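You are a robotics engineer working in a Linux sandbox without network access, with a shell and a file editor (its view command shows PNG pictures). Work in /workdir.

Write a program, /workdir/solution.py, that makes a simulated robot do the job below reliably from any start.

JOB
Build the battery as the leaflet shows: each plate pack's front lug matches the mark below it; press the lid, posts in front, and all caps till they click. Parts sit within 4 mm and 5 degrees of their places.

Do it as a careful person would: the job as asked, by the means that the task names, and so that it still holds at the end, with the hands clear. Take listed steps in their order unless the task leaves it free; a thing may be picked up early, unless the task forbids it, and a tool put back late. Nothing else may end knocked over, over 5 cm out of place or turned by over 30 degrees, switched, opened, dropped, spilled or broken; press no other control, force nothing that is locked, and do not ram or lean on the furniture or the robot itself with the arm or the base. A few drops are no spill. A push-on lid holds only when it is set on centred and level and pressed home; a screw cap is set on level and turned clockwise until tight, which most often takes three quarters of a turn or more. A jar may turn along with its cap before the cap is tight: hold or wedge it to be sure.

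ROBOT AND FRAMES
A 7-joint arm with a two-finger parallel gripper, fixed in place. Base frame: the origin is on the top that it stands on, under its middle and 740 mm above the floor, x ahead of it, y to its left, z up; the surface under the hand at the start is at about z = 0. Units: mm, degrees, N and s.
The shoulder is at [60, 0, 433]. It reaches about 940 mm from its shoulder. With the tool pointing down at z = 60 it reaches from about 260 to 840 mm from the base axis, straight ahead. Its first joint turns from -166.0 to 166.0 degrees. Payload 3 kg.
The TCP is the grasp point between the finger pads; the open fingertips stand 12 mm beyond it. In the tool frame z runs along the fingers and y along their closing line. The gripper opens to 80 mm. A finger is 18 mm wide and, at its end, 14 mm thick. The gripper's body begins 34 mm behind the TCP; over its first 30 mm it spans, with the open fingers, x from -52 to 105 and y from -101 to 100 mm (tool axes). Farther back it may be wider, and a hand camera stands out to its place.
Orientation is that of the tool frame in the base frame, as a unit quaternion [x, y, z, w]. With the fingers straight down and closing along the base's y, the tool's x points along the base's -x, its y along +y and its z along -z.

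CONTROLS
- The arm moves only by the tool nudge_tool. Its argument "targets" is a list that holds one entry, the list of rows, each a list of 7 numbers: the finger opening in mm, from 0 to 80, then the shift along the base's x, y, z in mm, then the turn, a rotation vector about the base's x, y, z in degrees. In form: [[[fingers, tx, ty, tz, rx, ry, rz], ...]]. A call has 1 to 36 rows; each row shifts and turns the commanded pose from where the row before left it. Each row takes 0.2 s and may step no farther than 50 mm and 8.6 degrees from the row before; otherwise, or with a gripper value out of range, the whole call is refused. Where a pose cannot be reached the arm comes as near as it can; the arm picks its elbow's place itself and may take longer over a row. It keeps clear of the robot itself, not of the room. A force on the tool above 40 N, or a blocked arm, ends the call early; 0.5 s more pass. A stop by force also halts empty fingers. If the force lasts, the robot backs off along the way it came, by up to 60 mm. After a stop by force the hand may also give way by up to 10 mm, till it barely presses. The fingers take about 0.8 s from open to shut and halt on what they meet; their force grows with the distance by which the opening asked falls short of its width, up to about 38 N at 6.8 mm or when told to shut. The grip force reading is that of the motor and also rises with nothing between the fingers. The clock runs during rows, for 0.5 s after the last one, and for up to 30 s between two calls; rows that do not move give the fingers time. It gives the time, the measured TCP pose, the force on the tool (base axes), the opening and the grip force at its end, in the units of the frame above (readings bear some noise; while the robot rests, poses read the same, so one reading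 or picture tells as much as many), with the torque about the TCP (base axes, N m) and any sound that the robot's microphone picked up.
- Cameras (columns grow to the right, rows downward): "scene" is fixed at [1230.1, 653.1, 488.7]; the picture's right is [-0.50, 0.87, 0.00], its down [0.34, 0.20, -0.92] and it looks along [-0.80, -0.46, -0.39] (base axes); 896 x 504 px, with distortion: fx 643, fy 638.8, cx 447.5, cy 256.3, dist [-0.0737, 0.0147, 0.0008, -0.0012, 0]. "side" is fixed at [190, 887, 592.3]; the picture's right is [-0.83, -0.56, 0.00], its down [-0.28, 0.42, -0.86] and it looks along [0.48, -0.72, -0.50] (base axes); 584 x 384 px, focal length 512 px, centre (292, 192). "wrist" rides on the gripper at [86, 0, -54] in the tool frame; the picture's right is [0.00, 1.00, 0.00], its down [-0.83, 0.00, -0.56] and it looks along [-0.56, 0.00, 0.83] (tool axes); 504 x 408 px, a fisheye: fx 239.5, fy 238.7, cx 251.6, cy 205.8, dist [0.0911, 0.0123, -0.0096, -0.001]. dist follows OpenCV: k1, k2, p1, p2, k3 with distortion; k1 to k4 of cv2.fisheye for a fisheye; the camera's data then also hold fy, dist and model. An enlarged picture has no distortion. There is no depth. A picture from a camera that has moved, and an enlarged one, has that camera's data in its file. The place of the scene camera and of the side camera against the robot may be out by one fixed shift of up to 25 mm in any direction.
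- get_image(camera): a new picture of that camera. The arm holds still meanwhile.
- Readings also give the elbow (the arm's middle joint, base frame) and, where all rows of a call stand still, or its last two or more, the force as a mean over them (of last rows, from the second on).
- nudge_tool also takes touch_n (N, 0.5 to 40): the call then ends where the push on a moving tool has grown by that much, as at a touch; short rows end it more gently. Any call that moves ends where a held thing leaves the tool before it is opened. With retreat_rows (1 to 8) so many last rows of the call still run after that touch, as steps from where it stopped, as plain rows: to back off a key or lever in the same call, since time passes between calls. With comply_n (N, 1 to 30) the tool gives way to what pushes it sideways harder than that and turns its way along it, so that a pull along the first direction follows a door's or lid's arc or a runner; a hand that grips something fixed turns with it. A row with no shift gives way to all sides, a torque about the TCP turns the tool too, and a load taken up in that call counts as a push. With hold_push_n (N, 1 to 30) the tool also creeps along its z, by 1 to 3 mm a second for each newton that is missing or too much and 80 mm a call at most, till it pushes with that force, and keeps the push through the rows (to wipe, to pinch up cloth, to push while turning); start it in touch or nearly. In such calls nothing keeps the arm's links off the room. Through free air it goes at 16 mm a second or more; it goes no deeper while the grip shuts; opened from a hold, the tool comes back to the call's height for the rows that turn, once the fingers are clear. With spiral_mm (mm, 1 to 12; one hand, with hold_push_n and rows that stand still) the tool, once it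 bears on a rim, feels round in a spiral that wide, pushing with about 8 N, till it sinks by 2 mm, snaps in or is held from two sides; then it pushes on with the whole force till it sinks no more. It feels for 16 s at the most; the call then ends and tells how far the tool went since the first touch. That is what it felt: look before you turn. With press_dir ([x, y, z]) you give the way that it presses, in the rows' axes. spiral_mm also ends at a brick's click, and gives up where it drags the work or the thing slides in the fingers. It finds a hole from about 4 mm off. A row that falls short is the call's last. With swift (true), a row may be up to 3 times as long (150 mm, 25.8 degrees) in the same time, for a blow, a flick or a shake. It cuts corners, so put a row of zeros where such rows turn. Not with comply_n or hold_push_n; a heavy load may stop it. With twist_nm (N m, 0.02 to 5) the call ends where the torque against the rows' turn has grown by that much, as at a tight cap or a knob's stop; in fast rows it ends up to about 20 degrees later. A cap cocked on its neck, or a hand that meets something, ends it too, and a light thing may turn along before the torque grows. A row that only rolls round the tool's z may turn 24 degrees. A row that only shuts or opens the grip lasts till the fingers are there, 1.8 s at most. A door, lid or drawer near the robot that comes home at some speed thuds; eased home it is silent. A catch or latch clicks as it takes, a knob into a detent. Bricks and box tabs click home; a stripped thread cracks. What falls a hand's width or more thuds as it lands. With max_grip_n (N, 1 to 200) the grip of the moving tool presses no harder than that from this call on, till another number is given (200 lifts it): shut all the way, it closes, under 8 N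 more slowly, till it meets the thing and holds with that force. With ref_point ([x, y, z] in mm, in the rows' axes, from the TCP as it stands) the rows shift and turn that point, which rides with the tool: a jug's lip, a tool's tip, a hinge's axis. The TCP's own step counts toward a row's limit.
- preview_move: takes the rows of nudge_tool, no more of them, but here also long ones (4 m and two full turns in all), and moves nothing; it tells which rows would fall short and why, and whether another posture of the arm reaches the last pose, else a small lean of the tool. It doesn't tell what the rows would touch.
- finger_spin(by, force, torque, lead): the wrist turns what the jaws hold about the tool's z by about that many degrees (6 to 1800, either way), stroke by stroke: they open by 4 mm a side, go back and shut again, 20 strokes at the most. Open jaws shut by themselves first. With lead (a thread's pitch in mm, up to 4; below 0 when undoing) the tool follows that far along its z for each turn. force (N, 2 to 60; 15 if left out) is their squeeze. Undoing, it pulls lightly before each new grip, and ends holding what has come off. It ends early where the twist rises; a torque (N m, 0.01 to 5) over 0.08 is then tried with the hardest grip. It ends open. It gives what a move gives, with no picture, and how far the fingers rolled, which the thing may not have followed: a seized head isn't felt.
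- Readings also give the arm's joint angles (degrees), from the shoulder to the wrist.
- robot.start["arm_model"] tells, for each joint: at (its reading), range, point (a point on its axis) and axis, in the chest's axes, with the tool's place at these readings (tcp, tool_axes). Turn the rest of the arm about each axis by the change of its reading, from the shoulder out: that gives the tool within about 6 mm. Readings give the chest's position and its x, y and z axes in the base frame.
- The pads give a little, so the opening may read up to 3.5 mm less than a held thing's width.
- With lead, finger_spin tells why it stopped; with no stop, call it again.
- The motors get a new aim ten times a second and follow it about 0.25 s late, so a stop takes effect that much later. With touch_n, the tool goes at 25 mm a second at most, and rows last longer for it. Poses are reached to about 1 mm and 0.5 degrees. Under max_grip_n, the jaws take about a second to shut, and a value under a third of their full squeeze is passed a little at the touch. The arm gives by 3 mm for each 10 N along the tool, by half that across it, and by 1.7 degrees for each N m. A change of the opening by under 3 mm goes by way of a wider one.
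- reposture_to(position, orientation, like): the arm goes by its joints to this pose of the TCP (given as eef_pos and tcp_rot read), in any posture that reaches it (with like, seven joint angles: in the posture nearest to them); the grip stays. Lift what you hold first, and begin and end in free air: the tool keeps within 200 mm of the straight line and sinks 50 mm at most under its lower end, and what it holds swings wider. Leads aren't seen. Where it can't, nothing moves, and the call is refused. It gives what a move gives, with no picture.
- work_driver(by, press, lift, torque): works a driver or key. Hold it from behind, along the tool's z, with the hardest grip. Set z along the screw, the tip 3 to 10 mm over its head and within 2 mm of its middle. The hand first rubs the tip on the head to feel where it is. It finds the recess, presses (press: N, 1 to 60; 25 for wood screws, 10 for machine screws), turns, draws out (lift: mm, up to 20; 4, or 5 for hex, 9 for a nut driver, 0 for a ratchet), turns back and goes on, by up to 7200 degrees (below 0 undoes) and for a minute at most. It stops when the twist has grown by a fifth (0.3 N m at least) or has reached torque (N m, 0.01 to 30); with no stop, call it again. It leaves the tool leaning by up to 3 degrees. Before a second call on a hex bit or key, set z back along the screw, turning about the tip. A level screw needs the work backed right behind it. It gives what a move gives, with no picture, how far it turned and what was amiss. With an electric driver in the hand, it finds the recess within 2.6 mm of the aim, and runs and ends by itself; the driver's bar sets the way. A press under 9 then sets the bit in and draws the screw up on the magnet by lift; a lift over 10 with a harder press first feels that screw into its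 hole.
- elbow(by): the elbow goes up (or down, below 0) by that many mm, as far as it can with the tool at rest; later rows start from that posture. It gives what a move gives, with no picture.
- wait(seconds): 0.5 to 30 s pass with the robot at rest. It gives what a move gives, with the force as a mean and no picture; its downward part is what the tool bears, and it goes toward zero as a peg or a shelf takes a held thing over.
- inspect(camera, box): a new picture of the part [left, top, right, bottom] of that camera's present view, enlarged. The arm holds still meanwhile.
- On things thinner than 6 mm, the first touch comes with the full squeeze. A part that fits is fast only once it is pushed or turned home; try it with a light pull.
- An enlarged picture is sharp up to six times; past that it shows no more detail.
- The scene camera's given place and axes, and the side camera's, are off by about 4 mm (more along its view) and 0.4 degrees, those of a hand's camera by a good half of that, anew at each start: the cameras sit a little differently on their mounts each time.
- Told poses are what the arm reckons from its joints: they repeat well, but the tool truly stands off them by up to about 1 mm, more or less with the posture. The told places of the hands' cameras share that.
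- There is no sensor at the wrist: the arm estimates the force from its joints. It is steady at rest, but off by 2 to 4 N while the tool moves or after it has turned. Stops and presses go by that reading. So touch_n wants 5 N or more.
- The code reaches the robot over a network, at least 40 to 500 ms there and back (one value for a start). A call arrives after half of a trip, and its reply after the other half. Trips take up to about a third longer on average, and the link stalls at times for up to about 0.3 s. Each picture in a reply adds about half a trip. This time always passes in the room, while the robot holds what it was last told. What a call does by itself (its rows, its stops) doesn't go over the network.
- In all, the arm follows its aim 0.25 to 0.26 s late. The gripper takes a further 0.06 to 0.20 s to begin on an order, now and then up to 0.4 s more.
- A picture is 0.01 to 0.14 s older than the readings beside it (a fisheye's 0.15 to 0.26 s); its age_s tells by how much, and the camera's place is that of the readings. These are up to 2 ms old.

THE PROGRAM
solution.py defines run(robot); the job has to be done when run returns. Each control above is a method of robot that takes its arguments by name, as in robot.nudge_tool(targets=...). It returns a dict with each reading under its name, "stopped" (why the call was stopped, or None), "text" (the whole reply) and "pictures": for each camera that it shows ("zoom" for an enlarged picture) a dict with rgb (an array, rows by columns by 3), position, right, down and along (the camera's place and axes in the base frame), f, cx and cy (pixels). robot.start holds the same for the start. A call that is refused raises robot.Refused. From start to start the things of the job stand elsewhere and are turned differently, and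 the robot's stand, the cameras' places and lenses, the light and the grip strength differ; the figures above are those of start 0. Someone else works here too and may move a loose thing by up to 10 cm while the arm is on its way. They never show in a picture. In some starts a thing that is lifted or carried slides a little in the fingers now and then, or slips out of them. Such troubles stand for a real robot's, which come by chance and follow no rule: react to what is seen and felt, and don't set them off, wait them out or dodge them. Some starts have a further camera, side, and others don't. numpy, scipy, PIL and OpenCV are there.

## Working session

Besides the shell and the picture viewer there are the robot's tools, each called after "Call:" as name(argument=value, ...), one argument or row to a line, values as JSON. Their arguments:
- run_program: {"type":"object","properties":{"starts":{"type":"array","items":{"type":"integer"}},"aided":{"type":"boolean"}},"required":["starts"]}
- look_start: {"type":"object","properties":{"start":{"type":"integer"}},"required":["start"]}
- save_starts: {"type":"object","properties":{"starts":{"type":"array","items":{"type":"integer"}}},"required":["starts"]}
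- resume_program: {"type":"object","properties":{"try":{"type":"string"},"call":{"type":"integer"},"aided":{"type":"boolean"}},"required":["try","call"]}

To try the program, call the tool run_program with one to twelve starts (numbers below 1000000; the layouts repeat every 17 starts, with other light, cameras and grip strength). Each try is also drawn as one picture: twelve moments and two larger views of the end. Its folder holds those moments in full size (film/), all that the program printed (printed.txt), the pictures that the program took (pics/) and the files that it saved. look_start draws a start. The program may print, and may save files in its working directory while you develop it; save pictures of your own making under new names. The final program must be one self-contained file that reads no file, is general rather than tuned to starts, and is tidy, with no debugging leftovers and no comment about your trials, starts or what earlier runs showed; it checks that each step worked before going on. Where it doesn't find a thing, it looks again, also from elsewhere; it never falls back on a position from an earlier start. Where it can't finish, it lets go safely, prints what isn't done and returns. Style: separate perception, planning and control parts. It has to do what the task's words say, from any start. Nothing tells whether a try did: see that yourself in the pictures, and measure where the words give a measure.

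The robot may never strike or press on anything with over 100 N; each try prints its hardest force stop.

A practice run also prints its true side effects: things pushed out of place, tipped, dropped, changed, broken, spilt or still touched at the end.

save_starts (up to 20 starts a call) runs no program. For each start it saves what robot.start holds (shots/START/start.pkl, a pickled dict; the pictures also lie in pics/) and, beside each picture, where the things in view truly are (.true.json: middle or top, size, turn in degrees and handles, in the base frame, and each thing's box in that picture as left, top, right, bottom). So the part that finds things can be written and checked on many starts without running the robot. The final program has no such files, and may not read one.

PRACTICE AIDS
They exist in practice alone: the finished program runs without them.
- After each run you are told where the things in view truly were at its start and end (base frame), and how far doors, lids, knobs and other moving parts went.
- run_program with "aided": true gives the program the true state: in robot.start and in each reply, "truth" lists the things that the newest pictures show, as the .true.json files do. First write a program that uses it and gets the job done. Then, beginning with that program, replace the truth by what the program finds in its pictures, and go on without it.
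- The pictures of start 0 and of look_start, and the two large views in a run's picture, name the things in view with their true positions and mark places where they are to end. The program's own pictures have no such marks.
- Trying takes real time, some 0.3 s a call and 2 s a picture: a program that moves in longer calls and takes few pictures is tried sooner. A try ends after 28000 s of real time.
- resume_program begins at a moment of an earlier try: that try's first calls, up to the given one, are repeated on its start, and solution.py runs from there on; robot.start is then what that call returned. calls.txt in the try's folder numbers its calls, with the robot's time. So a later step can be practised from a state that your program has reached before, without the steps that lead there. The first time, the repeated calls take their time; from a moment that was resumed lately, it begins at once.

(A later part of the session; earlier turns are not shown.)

View /workdir/pics/v1.png

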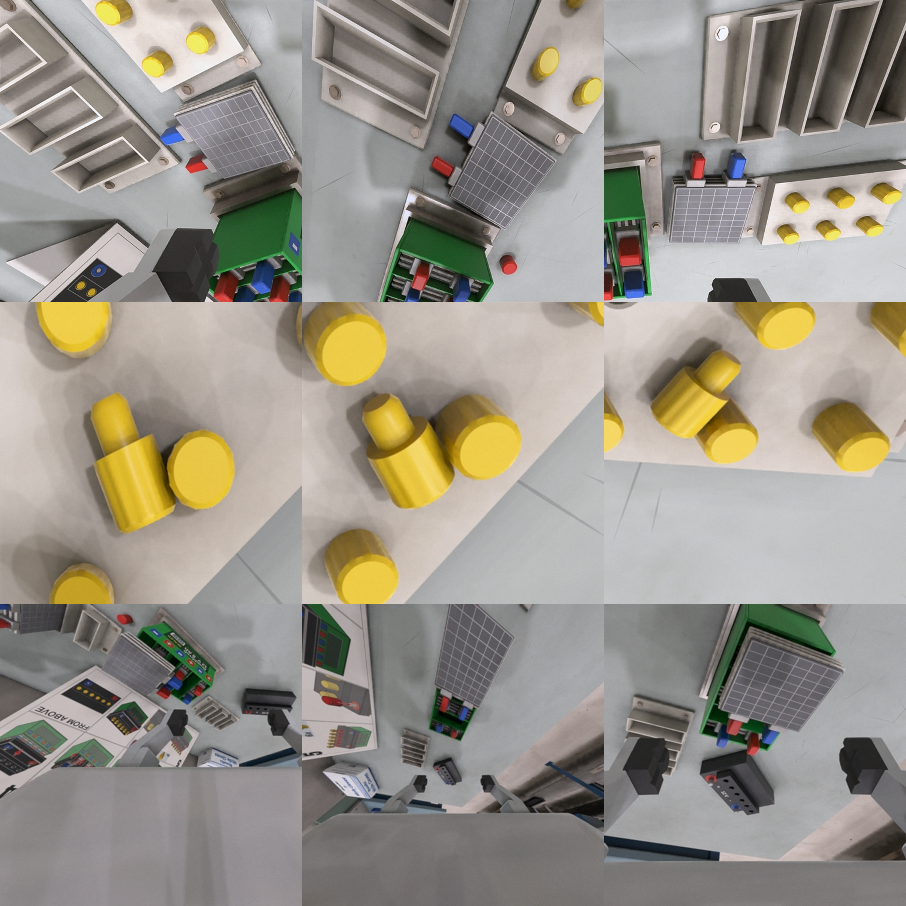

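```bash
cd /workdir; wc -l src/*.py; cat src/a_base.py
```

```text
  334 src/a_base.py
  409 src/b_see.py
  381 src/c_plan.py
  100 src/d_ctl.py
  361 src/e_job.py
   15 src/x1.py
   18 src/x2.py
   93 src/z_dbg.py
 1711 total
"""Builds the battery: six plate packs, the lid, six vent caps and the plus post cap.

Units are mm, degrees and N.  A pose is a 4 x 4 matrix in the base frame unless said otherwise.
The file runs from geometry and part models through perception, planning and control to the job.
"""
from dataclasses import dataclass, field
from functools import lru_cache
from itertools import combinations, islice, product

import cv2
import numpy as np
from scipy.ndimage import gaussian_filter1d
from scipy.optimize import minimize
from scipy.spatial.transform import Rotation


class Setback(Exception):
    """A step did not work; it may work after another look."""


class Deadlock(Setback):
    """There is nothing to try as things are seen to stand."""


# =============================================================================================
# Geometry
# =============================================================================================

UP = np.array([0.0, 0.0, 1.0])


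def make_pose(rotation, position):
    pose = np.eye(4)
    pose[:3, :3], pose[:3, 3] = rotation, position
    return pose


def shift(x=0.0, y=0.0, z=0.0):
    return make_pose(np.eye(3), (x, y, z))


def turn(x=0.0, y=0.0, z=0.0):
    return make_pose(cv2.Rodrigues(np.radians([x, y, z], dtype=float))[0], 0.0)


def inverse(pose):
    return make_pose(pose[:3, :3].T, -pose[:3, :3].T @ pose[:3, 3])


def transform(pose, points):
    return np.asarray(points, float) @ pose[:3, :3].T + pose[:3, 3]


def displaced(pose, frame, step):
    """The pose shifted by step[:3] and turned by step[3:6], along and about the axes of frame."""
    return frame @ shift(*step[:3]) @ turn(*step[3:6]) @ inverse(frame) @ pose


def difference(start, goal):
    """Shift and rotation vector, in base axes, that lead from one pose to the other."""
    rotation = Rotation.from_matrix(goal[:3, :3] @ start[:3, :3].T)
    return np.r_[goal[:3, 3] - start[:3, 3], rotation.as_rotvec(degrees=True)]


def advanced(pose, step):
    """The pose after a shift and a turn about its own origin, both in base axes."""
    return displaced(pose, shift(*pose[:3, 3]), step)


def length(vectors):
    return np.linalg.norm(vectors, axis=-1)


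def unit(vectors):
    return vectors / np.maximum(length(vectors), 1e-9)[..., None]


def dot(first, second):
    return (first * second).sum(-1)


def bearing(vector):
    return np.degrees(np.arctan2(vector[1], vector[0]))


def tilt(pose):
    return np.degrees(np.arccos(np.clip(pose[2, 2], -1, 1)))


def tool_turn(yaw, lean=0.0):
    """Fingers down with the hand camera looking toward yaw; lean tips the fingers that way."""
    return turn(z=yaw) @ turn(y=180.0 - lean)


def rectangle(half_x, half_y, z):
    return np.array([(half_x, half_y, z), (-half_x, half_y, z), (-half_x, -half_y, z), (half_x, -half_y, z)])


def rings(*radii_and_heights):
    angles = np.linspace(0, 2 * np.pi, 32, endpoint=False)
    return np.vstack([np.c_[r * np.cos(angles), r * np.sin(angles), np.full(32, z)] for r, z in radii_and_heights])


@dataclass(eq=False)
class Box:
    low: tuple
    high: tuple
    pose: np.ndarray = field(default_factory=lambda: np.eye(4))

    def at(self, pose):
        return Box(self.low, self.high, pose @ self.pose)

    def grown(self, margin):
        return Box(np.subtract(self.low, margin), np.add(self.high, margin), self.pose)

    @property
    def half(self):
        return np.subtract(self.high, self.low) / 2

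    @property
    def centred(self):
        return self.pose @ shift(*self.low + self.half)

    def points(self, spacing=np.inf):
        """A lattice through the box; its corners if no spacing is given."""
        axes = [np.linspace(a, b, 2 + int((b - a) / spacing)) for a, b in zip(self.low, self.high)]
        return transform(self.pose, np.stack(np.meshgrid(*axes), -1).reshape(-1, 3))

    def distance(self, points):
        local = transform(inverse(self.pose), points)
        beyond = np.maximum(self.low - local, local - self.high)
        return length(np.maximum(beyond, 0)) + np.minimum(beyond.max(-1), 0)

    def hides(self, eye, points):
        eye, points = transform(inverse(self.pose), eye), transform(inverse(self.pose), points)
        crossings = (np.array([self.low, self.high])[:, None] - eye) / (points - eye + 1e-9)
        enters, leaves = crossings.min(0).max(1), crossings.max(0).min(1)
        return (enters < leaves) & (enters < 1) & (leaves > 0)


def slab(half_x, half_y, bottom, top):
    return Box((-half_x, -half_y, bottom), (half_x, half_y, top))


def corners_of(boxes):
    return np.vstack([box.points() for box in boxes])


def clearances(poses, boxes, obstacles, enough=15.0):
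    """For each pose, the gap between the boxes that ride on it and the obstacles (separating axes)."""
    gaps = np.full(len(poses), enough)
    frames = np.array([inverse(obstacle.centred) for obstacle in obstacles])
    halves = np.array([obstacle.half for obstacle in obstacles])
    for box in boxes:
        placed = poses @ box.centred
        centres = (frames[:, :3] @ placed[:, :, 3].T).transpose(0, 2, 1)
        near = length(np.maximum(abs(centres) - halves[:, None], 0)) < length(box.half) + enough
        for index in np.flatnonzero(near.any(1)):
            live = near[index] & (gaps > 0)
            local = frames[index] @ placed[live]
            own = local[:, :3, :3].transpose(0, 2, 1)
            axes = unit(np.hstack([own, np.zeros_like(own) + np.eye(3)] + [np.cross(own, edge) for edge in np.eye(3)]))
            spans = abs(axes @ local[:, :3]) @ np.r_[-box.half, 1] - abs(axes) @ halves[index]
            gaps[live] = np.minimum(gaps[live], spans.max(1))
    return gaps


# =============================================================================================
# Models of the parts and the robot
# =============================================================================================

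@dataclass(eq=False)
class Shape:
    """What can be seen of a thing, in its own frame."""
    outlines: list                              # (corners of a convex body, its colour)
    lines: list = field(default_factory=list)   # (start, end, "ridge" or "step")
    solids: list = field(default_factory=list)  # boxes that hide the features behind them


@dataclass(eq=False)
class Pinch:
    """A place on a part for the pads: they close along the frame's y and come best from its z."""
    frame: np.ndarray
    width: float
    cost: float = 0.0
    skews: tuple = (0,)   # angles by which the pads may meet the faces askew


@dataclass(eq=False)
class Kind:
    """A sort of loose part.  Its origin is the middle of its foot, z is up and -y the front."""
    name: str
    shape: Shape
    landmarks: list       # (colour, middle) of its coloured patches
    solids: list
    pinches: list
    rests: list           # (turn in which it may be let go on the bench, turn into which it settles)
    entry: float          # how far it goes into its seat
    peek: tuple           # where it is held to be seen with its seat: back, aside and over the mouth
    holder: list = field(default_factory=list)   # the piece of rack or tray in which it is supplied
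    supply_height: float = 0.0
    is_round: bool = False
    clicks: bool = True

    @property
    def bounds(self):
        corners = corners_of(self.solids)
        return Box(corners.min(0), corners.max(0))

    @property
    def spins(self):
        """The turns that make no difference to it."""
        return np.array([turn(z=angle) for angle in range(0, 360, 15 if self.is_round else 360)])


# The case's origin is the middle of its rim; the marks are on its -y wall.
RIM_HEIGHT = 96.0
CELL_PITCH = 24.5
CELLS = (np.arange(6) - 2.5) * CELL_PITCH
CASE_BODY = slab(75.2, 43.5, -76, 0)
CASE_JIG = [slab(85, 53, -RIM_HEIGHT, -74), slab(104, 56, -RIM_HEIGHT, -90)]
CASE_SHAPE = Shape(
    outlines=[(np.vstack([rectangle(74.7, 43.0, 0), rectangle(75.2, 43.5, -0.5), rectangle(75.2, 43.5, -80)]), "green"),
              (rectangle(72.75, 41.0, -0.4), "dark")],
    lines=[((x, -38, -0.4), (x, 38, -0.4), "green ridge") for x in CELLS[1:] - CELL_PITCH / 2],
    solids=[slab(105, 58, -RIM_HEIGHT, -74)])
MARK_DEPTH = 13.0
PACK_DEPTH = 84.0
LID_DEPTH = 6.0

LUG_OFFSET = 18.2
LUG_HEIGHT = 91.0
LUG = np.vstack([rectangle(x, y, z) for z in (81.0, 99.7) for x, y in ((7.5, 3.2), (6.0, 4.7))]
                + [rectangle(6.0, 3.2, 101.2)])
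PACK = Kind(
    "plate pack",
    Shape(outlines=[(LUG - (0, LUG_OFFSET, 0), "red"), (LUG + (0, LUG_OFFSET, 0), "blue")],
          lines=[((x, y, 6), (x, y, 70), "ridge") for x in (-10, 10) for y in (-24, -12, 0, 12, 24)]
          + [((x, -34, 2), (x, 34, 2), "step") for x in (-10, 10)],
          solids=[slab(9, 37, 3, 76)]),
    landmarks=[("red", (0, -LUG_OFFSET, LUG_HEIGHT)), ("blue", (0, LUG_OFFSET, LUG_HEIGHT))],
    solids=[slab(10, 39, 0, 75.5), slab(10, 28, 75, 81)]
    + [slab(7.5, 4.7, 81, 101.2).at(shift(y=y)) for y in (-LUG_OFFSET, LUG_OFFSET)],
    pinches=[Pinch(shift(z=92), 45.8), Pinch(shift(z=95), 45.8, 6)]
    + [Pinch(shift(0, y, 93), 9.4, 60) for y in (-LUG_OFFSET, LUG_OFFSET)]
    + [Pinch(shift(0, y, z) @ turn(z=90), 20, 40) for y in (-28, 28) for z in (70, 42, 14)],
    rests=[(way, way) for way in (turn(), turn(y=90), turn(y=-90), turn(x=90), turn(x=-90))],
    entry=PACK_DEPTH, peek=(0, 0, 32), clicks=False, supply_height=6,
    holder=[slab(37, 48, -6, 0)] + [slab(1.3, 43.5, 0, 25).at(shift(x=x)) for x in (-13.2, 13.2)]
    + [slab(14.5, 1.3, 0, 25).at(shift(y=y)) for y in (-42.2, 42.2)])

PLUS_POST = np.array([-58.3, -33.2, 28.6])
MINUS_POST = PLUS_POST * (-1, 1, 1)
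VENT_FOOT = 33.0
LID = Kind(
    "lid",
    Shape(outlines=[(slab(79.2, 47.6, 0, 28.2).points(), "dark"),
                    (rings((11.7, 0)) + PLUS_POST, "red"), (rings((11.7, 0)) + MINUS_POST, "blue")]
          + [(rings((4.8, 42.2))[::2] + (x, 0, 0), "dark") for x in CELLS],
          solids=[slab(73, 14, 28, 41)] + [slab(5, 5, 0, 13).at(shift(*post)) for post in (PLUS_POST, MINUS_POST)]),
    landmarks=[("red", PLUS_POST), ("blue", MINUS_POST)],
    solids=[slab(79.2, 47.6, 0, 28.2), slab(73.5, 14, 28, 43)]
    + [slab(5, 5, 0, 12).at(shift(*post)) for post in (PLUS_POST, MINUS_POST)],
    pinches=[Pinch(shift(x, 0, 37), 28, abs(x) / 3, skews=(0, -6, 6, -12, 12)) for x in (0, -20, 20, -40, 40)],
    rests=[(turn(), turn())],
    entry=LID_DEPTH, peek=(45, 0, 32))

END_TO_END = turn(z=90) @ turn(x=90)
CAP_RESTS = [(turn(y=side * let_go), turn(y=side * settled))
             for side in (1, -1) for let_go, settled in ((90, 90), (112.5, 90))] + [(turn(), turn())]
VENT_CAP = Kind(
    "vent cap",
    Shape(outlines=[(rings((7.45, 10), (7.45, 24.7), (6.3, 26)), "yellow"),
                    (rings((3.0, 0), (4.4, 1.4), (4.4, 10)), "yellow")]),
    landmarks=[("yellow", (0, 0, 18))],
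    solids=[slab(7.4, 7.4, 10, 26), slab(4.4, 4.4, 0, 10)],
    pinches=[Pinch(shift(z=19.5), 14.9), Pinch(shift(z=23), 14.9, 8), Pinch(shift(z=15), 14.9, 8),
             Pinch(shift(z=13) @ END_TO_END, 26, 40)],
    rests=CAP_RESTS,
    entry=10, peek=(0, 28, 26), is_round=True, supply_height=8, holder=[slab(20, 20, -8, 10), slab(36, 20, -8, -3)])

POST_CAP = Kind(
    "plus post cap",
    Shape(outlines=[(rings((9.45, 0), (9.45, 18.3), (7.7, 20)), "red")]),
    landmarks=[("red", (0, 0, 10))],
    solids=[slab(9.4, 9.4, 0, 20)],
    pinches=[Pinch(shift(z=13), 18.9), Pinch(shift(z=16), 18.9, 8), Pinch(shift(z=8), 18.9, 8),
             Pinch(shift(z=10) @ END_TO_END, 20, 40)],
    rests=CAP_RESTS + [(turn(y=angle), turn()) for angle in (-22.5, 22.5)],
    entry=12, peek=(0, 28, 28), is_round=True)

HAND_BOXES = [slab(24, 102, -55, -34), slab(32, 102, -110, -55), slab(52, 90, -160, -105), slab(55, 55, -260, -160),
              Box((-52, -25, -105), (0, 25, -55)), Box((0, -18, -100), (110, 18, -45))]
FOREARM = slab(60, 130, -260, 60)     # about the wrist; z runs along the forearm and y along the hinge
BENCH = slab(2000, 2000, -500, 0)
STAND = [Box((-230, -135, 0), (140, 230, 102)), slab(80, 80, 0, 500).at(shift(x=50))]


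def finger_boxes(gap, stroke=0.0):
    """The room that the fingers take while they open from that gap by a stroke."""
    inner, outer = gap / 2, (gap + stroke) / 2
    pad = Box((-9, inner, -9), (9, outer + 14, 12))
    root = Box((-10.5, inner + 7, -34), (10.5, outer + 25, -9))
    return [box.at(turn(z=side)) for box in (pad, root) for side in (0, 180)]


@dataclass(eq=False)
class Part:
    kind: Kind
    pose: np.ndarray
    known: bool = True    # False until a close look has shown how it lies

    @property
    def boxes(self):
        return [solid.at(self.pose) for solid in self.kind.solids]

    @property
    def middle(self):
        return self.kind.bounds.at(self.pose).centred[:3, 3]

    @property
    def landmark(self):
        return transform(self.pose, [point for _, point in self.kind.landmarks]).mean(0)

    def turned(self, rotation):
        """Its pose with another orientation and the landmarks' middle in the same place."""
        return make_pose(rotation[:3, :3], self.landmark) @ shift(*-transform(inverse(self.pose), self.landmark))

    def is_at(self, pose, distance, angle):
        axes = [2] if self.kind.is_round else [0, 2]
        return (length(self.landmark - Part(self.kind, pose).landmark) < distance
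                and dot(self.pose.T[axes], pose.T[axes]).min() > np.cos(np.radians(angle)))
```

```bash
cd /workdir; cat src/c_plan.py
```

```text
# =============================================================================================
# Planning
# =============================================================================================

SURVEY_HEIGHT = 300.0
STROKE = 10.0           # the fingers come and go this much wider than the part
HOVER = 32.0            # the lift that frees a part from its holder, or the fingers from a part
EASY_SPAN = 245.0       # with the wrist nearer to the shoulder, the elbow folds toward its stop
FRONT_LINE = -175       # in the case's frame; no part is put nearer to the bench's edge
REGRASP_COST = 80.0


class Scene:
    """What stands where."""

    def __init__(self, case):
        self.case = case
        leaflet = Box((-500, 0, 0), (500, 400, 300)).at(case @ shift(0, 168, -RIM_HEIGHT) @ turn(x=-25))
        self.surroundings = [BENCH, leaflet] + STAND
        self.fixtures = [box.at(case) for box in [CASE_BODY] + CASE_JIG]
        self.supplied = []    # the parts as they stood in the rack and the tray
        self.loose = []
        self.built = []

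    def note_supply(self):
        """Takes the parts that stand as they are supplied for known, and adds their holders."""
        for part in self.loose:
            yaw = bearing(self.case[:, 0])
            turned = 0 if part.kind.is_round else bearing(part.pose[:, 0]) - yaw
            upright = part.turned(turn(z=yaw + (90 * round(turned / 90) if part.kind.holder else turned)))
            upright[2, 3] = part.kind.supply_height
            if part.is_at(upright, 6, 12):
                part.pose, part.known = upright, True
                self.fixtures += [box.at(upright) for box in part.kind.holder]
                self.supplied.append(Part(part.kind, upright))

    def note_seated(self, kind, seats):
        """Counts parts that lie fully home in a seat as built."""
        for part in [part for part in self.loose if part.kind is kind]:
            for seat in self.empty(seats):
                if part.is_at(seat, 1.2 if kind.clicks else 4, 5):
                    self.loose.remove(part)
                    self.built.append(Part(kind, seat))

    def things(self, but=None):
        return self.fixtures + [box for part in self.loose + self.built if part is not but for box in part.boxes]

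    def obstacles(self, but=None):
        return self.surroundings + self.things(but)

    def screens(self, but=None):
        """The boxes that are sure to hide what is behind them."""
        boxes = [box for part in self.loose + self.built if part.known and part is not but for box in part.boxes]
        return [box.grown(-0.8) for box in self.fixtures + boxes]

    def skyline(self):
        """The height above which nothing stands in the work area."""
        return corners_of(self.things())[:, 2].max()

    def empty(self, seats):
        return [seat for seat in seats if not any(part.is_at(seat, 5, 10) for part in self.built)]

    def is_in_holder(self, part):
        return bool(part.kind.holder) and any(part.is_at(home.pose, 6, 12) for home in self.supplied)

    def choices(self, kind, seat):
        """The loose parts for a seat: strays first, then those that face the right way, the nearest first."""
        def rank(part):
            is_tidy = self.is_in_holder(part)
            is_reversed = not kind.is_round and part.pose[:, 1] @ seat[:, 1] < 0
            return is_tidy, is_tidy and is_reversed, length(part.middle - self.case[:3, 3])

        return sorted((part for part in self.loose if part.kind is kind), key=rank)


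@dataclass(eq=False)
class Grasp:
    take: np.ndarray      # the tool in the part's frame before the fingers close
    hold: np.ndarray      # the same once they have squared the part
    point: np.ndarray     # the middle between the pads, in the part's frame
    width: float
    cost: float


@dataclass(eq=False)
class Transfer:
    """One move of a part: to its seat, or to a place on the bench where it can be grasped anew."""
    grasp: Grasp
    source: np.ndarray
    target: np.ndarray
    rest: np.ndarray = None     # how the part settles, if the target is on the bench


@lru_cache(maxsize=None)
def grasps_of(kind):
    """All grasps in which the hand keeps off the part itself."""
    pad_spots = ((0, 6, 0), (0, 8, 4), (-4, 8, 9), (4, 8, 9))     # x and z in the tool frame, cost
    grasps = []
    for pinch, side, lean in product(kind.pinches, (0,) if kind.is_round else (0, 180), np.arange(-180, 180, 7.5)):
        for (x, z, cost), skew in product(pad_spots, pinch.skews):
            tool = tool_turn(side, lean) @ shift(-x, 0, -z)
            grasps.append(Grasp(pinch.frame @ shift(z=abs(skew) / 3) @ turn(x=skew) @ tool, pinch.frame @ tool,
                                pinch.frame[:3, 3], pinch.width, pinch.cost + cost + abs(lean) * 0.6 + abs(skew) * 2))
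    takes = np.array([grasp.take for grasp in grasps])
    free = {width: clearances(takes, finger_boxes(width + STROKE) + HAND_BOXES, kind.solids) > 1
            for width in {pinch.width for pinch in kind.pinches}}
    return [grasp for index, grasp in enumerate(grasps) if free[grasp.width][index]]


def way_out(tool):
    """The most nearly upward direction in which open fingers slide off a part."""
    return unit(UP - tool[:3, 1] * tool[2, 1])


def excess(values, easy, limit):
    """Zero up to the easy value, growing to one at the limit, and infinite past it."""
    share = np.maximum((values - easy) / (limit - easy), 0)
    return np.where(share <= 1, share, np.inf)


class Reach:
    """What the arm can do with its elbow up, and the routes that suit it."""

    def __init__(self, start):
        model = start["arm_model"]
        chest = make_pose(np.transpose(start["chest axes"]), start["chest position"])
        points, axes = transform(chest, model["point"]), np.array(model["axis"]) @ chest[:3, :3].T
        self.shoulder, elbow, wrist = points[1], points[3], points[5]
        self.upper_arm, self.forearm = length(elbow - self.shoulder), length(wrist - elbow)
        self.crook = np.arccos(unit(wrist - elbow) @ axes[4])
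        hand = transform(chest, model["tcp"]) - wrist
        self.hand_length, self.hand_offset = hand @ axes[6], length(np.cross(hand, axes[6]))

    def outward(self, points):
        return (points[..., :3] - self.shoulder) * (1, 1, 0)

    def postures(self, tools):
        """For each tool pose, the strain (zero well within the joint ranges) and the forearm's pose."""
        axis, facing, radial = tools[:, None, :3, 2], -tools[:, None, :3, 0], unit(self.outward(tools[:, None, :, 3]))
        ahead = radial - (dot(radial, axis) / (1.001 - axis[..., 2]))[..., None] * (axis - UP)
        aside = np.cross(ahead, axis)
        swings = np.radians(np.arange(-100, 101, 4))
        offset = ahead * np.cos(swings)[:, None] + aside * np.sin(swings)[:, None]
        wrist = tools[:, None, :3, 3] - self.hand_length * axis - self.hand_offset * offset
        span, arm, full = length(wrist - self.shoulder), unit(wrist - self.shoulder), self.upper_arm + self.forearm
        with np.errstate(invalid="ignore"):
            fold = self.crook + np.arccos((span ** 2 + self.forearm ** 2 - self.upper_arm ** 2) / (2 * span * self.forearm))
            across, along = dot(offset, arm), dot(axis, arm)
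            bend = np.arctan2(across, along) - np.arccos(np.cos(fold) / np.hypot(across, along))
            forearm = axis * np.cos(bend)[..., None] + offset * np.sin(bend)[..., None]
            elbow_hinge, hinge = unit(np.cross(arm, forearm)), np.cross(offset, axis)
            swivel, twist = np.degrees(np.arccos(0.9999 * dot(elbow_hinge, np.array([unit(np.cross(UP, arm)), unit(hinge)]))))
            roll = (np.degrees(np.arctan2(dot(facing, aside), dot(facing, ahead))) + 135) % 360 - 135
            strain = (14 * excess(span, full - 20, full - 6) + 12 * excess(span, 226, 204)
                      + 12 * excess(np.degrees(bend), -18, -30) + 20 * excess(swivel, 6, 30) + 20 * excess(twist, 60, 125)
                      + 12 * excess(abs(roll - np.degrees(swings) - 45), 138, 158) + abs(roll) / 40)
        best = np.arange(len(tools)), strain.argmin(1)
        forearms = tools.copy()
        forearms[:, :3] = np.stack([np.cross(hinge[best], forearm[best]), hinge[best], forearm[best], wrist[best]], -1)
        return strain[best], np.nan_to_num(forearms)

    def easy_joints(self, tool, joints):
        """Rough joint angles for a pose with the elbow over the arm, from those of another posture."""
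        forearm = self.postures(tool[None])[1][0]
        last = 135 - (bearing(tool[:, 1::-1].T @ forearm[:, 1] * (1, -1)) + 135) % 360
        return [bearing(self.outward(forearm[:, 3])), joints[1], 0, joints[3], -last - self.polar(tool)[3], joints[5], last]

    def polar(self, tool):
        """Bearing, radius and height of a pose, and its roll and two leans against the outward direction."""
        radial = self.outward(tool[:, 3])
        local = turn(z=-bearing(radial)) @ tool
        lean = (180 - tilt(local)) * unit(np.cross(local[:3, 2], UP))
        roll = (bearing((turn(*-lean) @ local)[:, 1]) - 90 + 135) % 360 - 135
        return np.r_[bearing(radial), length(radial), tool[2, 3], roll, lean[:2]]

    def from_polar(self, polar):
        heading, radius, height, roll, *lean = polar
        return shift(*self.shoulder[:2]) @ turn(z=heading) @ shift(radius, 0, height) @ turn(*lean) @ tool_turn(roll)

    def ring(self, point, height, outer):
        """The nearest point at that height in the ring where the hand moves freely."""
        radial = self.outward(point)
        radius = np.clip(length(radial), EASY_SPAN + self.hand_offset, outer)
        return self.shoulder * (1, 1, 0) + radius * unit(radial) + height * UP

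    def _wrist(self, tool):
        """Roughly how far the wrist is out from the shoulder and above it."""
        axis, radial = tool[:3, 2], unit(self.outward(tool[:, 3]))
        wrist = tool[:3, 3] - self.hand_length * axis - self.hand_offset * unit(radial - axis * (radial @ axis))
        return np.array([radial, UP]) @ (wrist - self.shoulder)

    def route(self, start, goal, floor, boxes):
        """Waypoints up until the boxes on the tool are above a floor, across, and down: (over, down)."""
        corners = corners_of(boxes)

        def raised(polar):
            sag = floor - transform(self.from_polar(polar), corners)[:, 2].min()
            return polar + max(sag, 0) * np.eye(6)[2]

        def line(first, last):
            step = last - first
            distance = length([np.radians(step[0]) * max(first[1], last[1]), *step[1:3]])
            return np.linspace(first, last, 2 + int(max(distance / 32, length([step[0] + step[3], *step[4:]]) / 7)))[1:]

        def eased(polar):
            tool = self.from_polar(polar)
            span = min(EASY_SPAN, *(length(self._wrist(end)) + 0.3 * length(end[:, 3] - tool[:, 3]) for end in (start, goal)))
            out, above = self._wrist(tool)
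            lack = np.sqrt(max(span ** 2 - above ** 2, 0)) - out
            return self.from_polar(polar + max(lack, 0) * np.eye(6)[1])

        first, last = self.polar(start), self.polar(goal)
        over = [*line(first, raised(first)), *map(raised, line(raised(first), raised(last)))]
        return [*map(eased, over)], [*map(eased, line(raised(last), last)[:-1]), goal]


class Planner:
    """Chooses viewpoints, grasps and routes that suit the arm and keep it off everything else."""

    def __init__(self, reach, scene, camera_in_tool):
        self.reach, self.scene, self.camera_in_tool = reach, scene, camera_in_tool
        self.tried = []      # tool poses of earlier grasps: a second try is made another way

    # ---- Routes and viewpoints ----

    def route(self, start, goal, gap, load=(), but=None):
        """A route on which the hand and the boxes of its load touch nothing, or None."""
        boxes = HAND_BOXES + finger_boxes(gap) + list(load)
        floor = self.scene.skyline() + (18 if load else 50)
        for extra in (0, 70, 150):
            over, down = self.reach.route(start, goal, floor + extra, boxes)
            clear = clearances(np.array([start] + over + down), boxes, self.scene.obstacles(but)) > 0.4
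            if clear[-1] and clear[clear.argmax():].all():
                return over, down
        return None

    def search_rounds(self, last_seen):
        """Rounds of poses for wide pictures: over the bench, round a point, then in between and farther out."""
        def stations(places, lean):
            points = [self.reach.ring(transform(self.scene.case, (x, y, 0)), SURVEY_HEIGHT, 690) for x, y in places]
            return [shift(*point) @ tool_turn(bearing(self.reach.outward(point)), lean) for point in points]

        yield stations(((-230, 70), (-230, -110), (0, -130), (230, -110), (230, 70), (0, 60)), -15)
        yield self.viewpoints(slab(50, 50, 30, 30).at(shift(*last_seen[:2])).points(40), 5)
        yield stations(((-120, 130), (-340, 0), (-120, -230), (120, -230), (340, -20), (300, 140), (120, 130)), -10)

    def viewpoints(self, targets, count, but=None):
        """Poses from which the hand camera sees some points from directions as different as may be."""
        heading, radius = self.reach.polar(shift(*targets.mean(0)))[:2]
        height = self.scene.skyline() + 80
        tools = np.array([self.reach.from_polar((heading + np.degrees(aside / out), out, height, roll, 0, 0)) @ turn(y=lean)
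                          for out in {*np.clip(radius + np.arange(-160, 161, 80), 340, 760)}
                          for aside, roll, lean in product(range(-160, 161, 80), (-70, 0, 70, 140), (0, 15))])
        tools = tools[(self.reach.postures(tools)[0] < 8) & (clearances(tools, HAND_BOXES, self.scene.obstacles()) > 14)]
        screens = [box.grown(-1) for box in self.scene.obstacles(but)]

        def drawback(tool):
            camera = tool @ self.camera_in_tool
            hand = [box.grown(4).at(tool) for box in finger_boxes(80) + HAND_BOXES[:1]]
            hidden = np.any([box.hides(camera[:3, 3], targets) for box in screens + hand], axis=0)
            sight = targets - camera[:3, 3]
            return (150 * np.mean(hidden | (unit(sight) @ camera[:3, 2] < 0.8)) + length(sight).mean() / 6
                    + abs(self.reach.polar(tool)[3]) / 14)

        drawbacks = np.array([drawback(tool) for tool in tools])
        directions = unit((tools @ self.camera_in_tool)[:, :3, 3] - targets.mean(0))
        chosen, novelty = [], np.full(len(tools), 50.0)
        for _ in range(count):
            chosen.append((novelty - drawbacks).argmax())
            novelty = np.minimum(novelty, np.degrees(length(directions - directions[chosen[-1]])))
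        return sorted(tools[chosen], key=lambda tool: self.reach.polar(tool)[3])

    # ---- Grasps ----

    def costs(self, poses, tools, widths, obstacles, stroke=STROKE):
        """How poor each tool pose, given in a part's frame, is at each pose of the part: poses x tools."""
        placed = (np.array(poses)[:, None] @ np.array(tools)).reshape(-1, 4, 4)
        widths = np.tile(widths, len(poses))
        cost = np.where(placed[:, 2, 2] < -0.35, 0.0, np.inf)
        for width in set(widths):
            live = np.isfinite(cost) & (widths == width)
            cost[live] += 8 * excess(clearances(placed[live], finger_boxes(width, stroke), obstacles, 3.0), 2.5, 0.4)
        live = np.isfinite(cost)
        cost[live] += 18 * excess(clearances(placed[live], HAND_BOXES, obstacles), 12, 2.5)
        live = np.isfinite(cost)
        strain, forearms = self.reach.postures(placed[live])
        cost[live] += (np.maximum(strain, self.reach.postures(shift(z=HOVER) @ placed[live])[0])
                       + 10 * excess(clearances(forearms, [FOREARM], [box for box in obstacles if box not in STAND]), 14, 2))
        for tool in self.tried:
            cost += 25 * ((length(placed[:, :, 3] - tool[:, 3]) < 12) & (abs(placed - tool)[:, :3, :3].max((1, 2)) < 0.2))
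        return cost.reshape(len(poses), -1)

    def roominess(self, points, obstacles):
        """How well the hand can get at a part at each of these points of the bench."""
        points = points * (1, 1, 0) + 10 * UP
        room = np.min([box.distance(points) for box in obstacles if box is not BENCH], axis=0)
        past_front = FRONT_LINE - transform(inverse(self.scene.case), points)[:, 1]
        return (np.minimum(room, 125) - 3 * np.maximum(past_front, 0)
                - np.maximum(abs(length(self.reach.outward(points)) - 520) - 40, 0) / 4)

    def free_spots(self, obstacles):
        """The two roomiest places on the bench in front of the case and beside it."""
        spots = transform(self.scene.case, [(x, y, -RIM_HEIGHT) for x in range(-300, 301, 25) for y in range(FRONT_LINE, 1, 25)])
        merit = self.roominess(spots, obstacles)
        best = spots[merit.argmax()]
        return best, spots[(merit - 1000 * (length(spots - best) < 120)).argmax()]

    def rests(self, kind, obstacles):
        """Pairs of a pose in which a part can be let go on the bench and the pose into which it settles."""
        corners = corners_of(kind.solids)

        def on_bench(way):
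            turned = transform(way, corners)
            return shift(*-(turned.min(0) + turned.max(0))[:2] / 2, -turned[:, 2].min()) @ way

        return np.array([[shift(*spot) @ turn(z=bearing(self.reach.outward(spot)) + yaw) @ on_bench(way) for way in ways]
                         for spot, yaw, ways in product(self.free_spots(obstacles), range(0, 360, 30), kind.rests)])

    def transfers(self, part, seats):
        """The first moves that lead a part to one of the seats, best first; plain ones come before all others."""
        grasps = grasps_of(part.kind)
        yield from islice(self._transfers(part, seats[:1], [grasp for grasp in grasps if grasp.cost < 20], 45), 4)
        yield from islice(self._transfers(part, seats, grasps, np.inf), 30)

    def _transfers(self, part, seats, grasps, most):
        kind, obstacles = part.kind, self.scene.obstacles(part)
        takes, holds, widths, own = zip(*[(grasp.take, grasp.hold, grasp.width, grasp.cost) for grasp in grasps])
        sources = part.pose @ kind.spins
        taking = self.costs(sources, takes, widths, obstacles) + own
        targets = [(seat @ spin, None) for seat in seats for spin in kind.spins[::2]]
        leaving = self.costs([target for target, _ in targets], holds, widths, obstacles)
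        leaving += 6 * np.repeat(np.arange(len(seats)), len(kind.spins[::2]))[:, None]
        if most > REGRASP_COST:
            rests = self.rests(kind, obstacles)
            putting = self.costs(rests[:, 0], holds, widths, obstacles) + REGRASP_COST
            retaking = self.costs(rests[:, 1], takes, widths, obstacles) + own
            via_rest = np.full(putting.shape, np.inf)
            for _ in range(3):
                via_rest = putting + (retaking + np.minimum(leaving.min(0), via_rest.min(0))).min(1, keepdims=True)
            targets, leaving = targets + [*rests], np.vstack([leaving, via_rest])
        while True:
            totals = taking.min(0) + leaving.min(0)
            best = totals.argmin()
            if not totals[best] < most:
                return
            source, target = taking[:, best].argmin(), leaving[:, best].argmin()
            yield Transfer(grasps[best], sources[source], *targets[target])
            taking[source] += 3
            taking[:, best] += 5
            leaving[target] += 5

    def shoves(self, part):
        """Ways to push a part toward the open bench with shut fingers, best first: (tool pose, shift)."""
        obstacles, corners = self.scene.obstacles(part), corners_of(part.boxes) - part.middle
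        yaws = bearing(self.scene.case[:, 0]) + np.arange(0, 360, 15)
        turns = np.array([tool_turn(yaw, lean) for yaw, lean in product(yaws, (0, 22, -25, -45, -58))])
        tips = corners_of(finger_boxes(0)[:2]) @ turns[:, :3, :3].transpose(0, 2, 1)
        body, options = [box.grown(-1.5).at(shift(z=1)) for box in part.boxes], []
        for yaw in yaws:
            ahead, aside = turn(z=yaw)[:3, :2].T
            is_free = clearances(np.array([shift(*far * ahead) for far in range(10, 111, 10)]), body, obstacles) > 0
            for far, share in product(range(30, 10 * np.append(is_free, False).argmin() + 1, 40), (0, -0.6, 0.6, -1.1, 1.1)):
                tools = turns.copy()
                tools[:, :3, 3] = (part.middle + np.outer((corners @ ahead).min() - 4 - (tips @ ahead).max(1), ahead)
                                   + np.outer(share * (corners @ aside).max() - 8 * turns[:, :3, 2] @ aside, aside)
                                   + np.outer(corners[:, 2].min() + 3 - tips[:, :, 2].min(1), UP))
                path = [shift(*stage * far * ahead) for stage in (0, 0.5, 1)]
                costs = self.costs(path, tools, np.zeros(len(tools)), obstacles, stroke=0).max(0) + 20 * turns[:, 2, 2]
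                gain = self.roominess(part.middle + far * ahead[None], obstacles)[0]
                if (abs(share) - 1) * (corners @ aside).max() < 2:
                    options.append((costs.min() + 40 * abs(share) - gain, tools[costs.argmin()], far * ahead))
        return [(tool, way) for cost, tool, way in sorted(options, key=lambda option: option[0])[:12] if np.isfinite(cost)]

    def set_downs(self, kind, held, width):
        """Poses on the bench for a part that is held already, best first."""
        obstacles = self.scene.obstacles()
        poses = (self.rests(kind, obstacles)[:, :1] @ np.array([turn(y=slack) for slack in (0, -8, 8)])).reshape(-1, 4, 4)
        costs = self.costs(poses, [inverse(held)], [width], obstacles)[:, 0] + np.tile((0, 30, 30), len(poses) // 3)
        return [poses[index] for index in costs.argsort()[:8] if np.isfinite(costs[index])]
```

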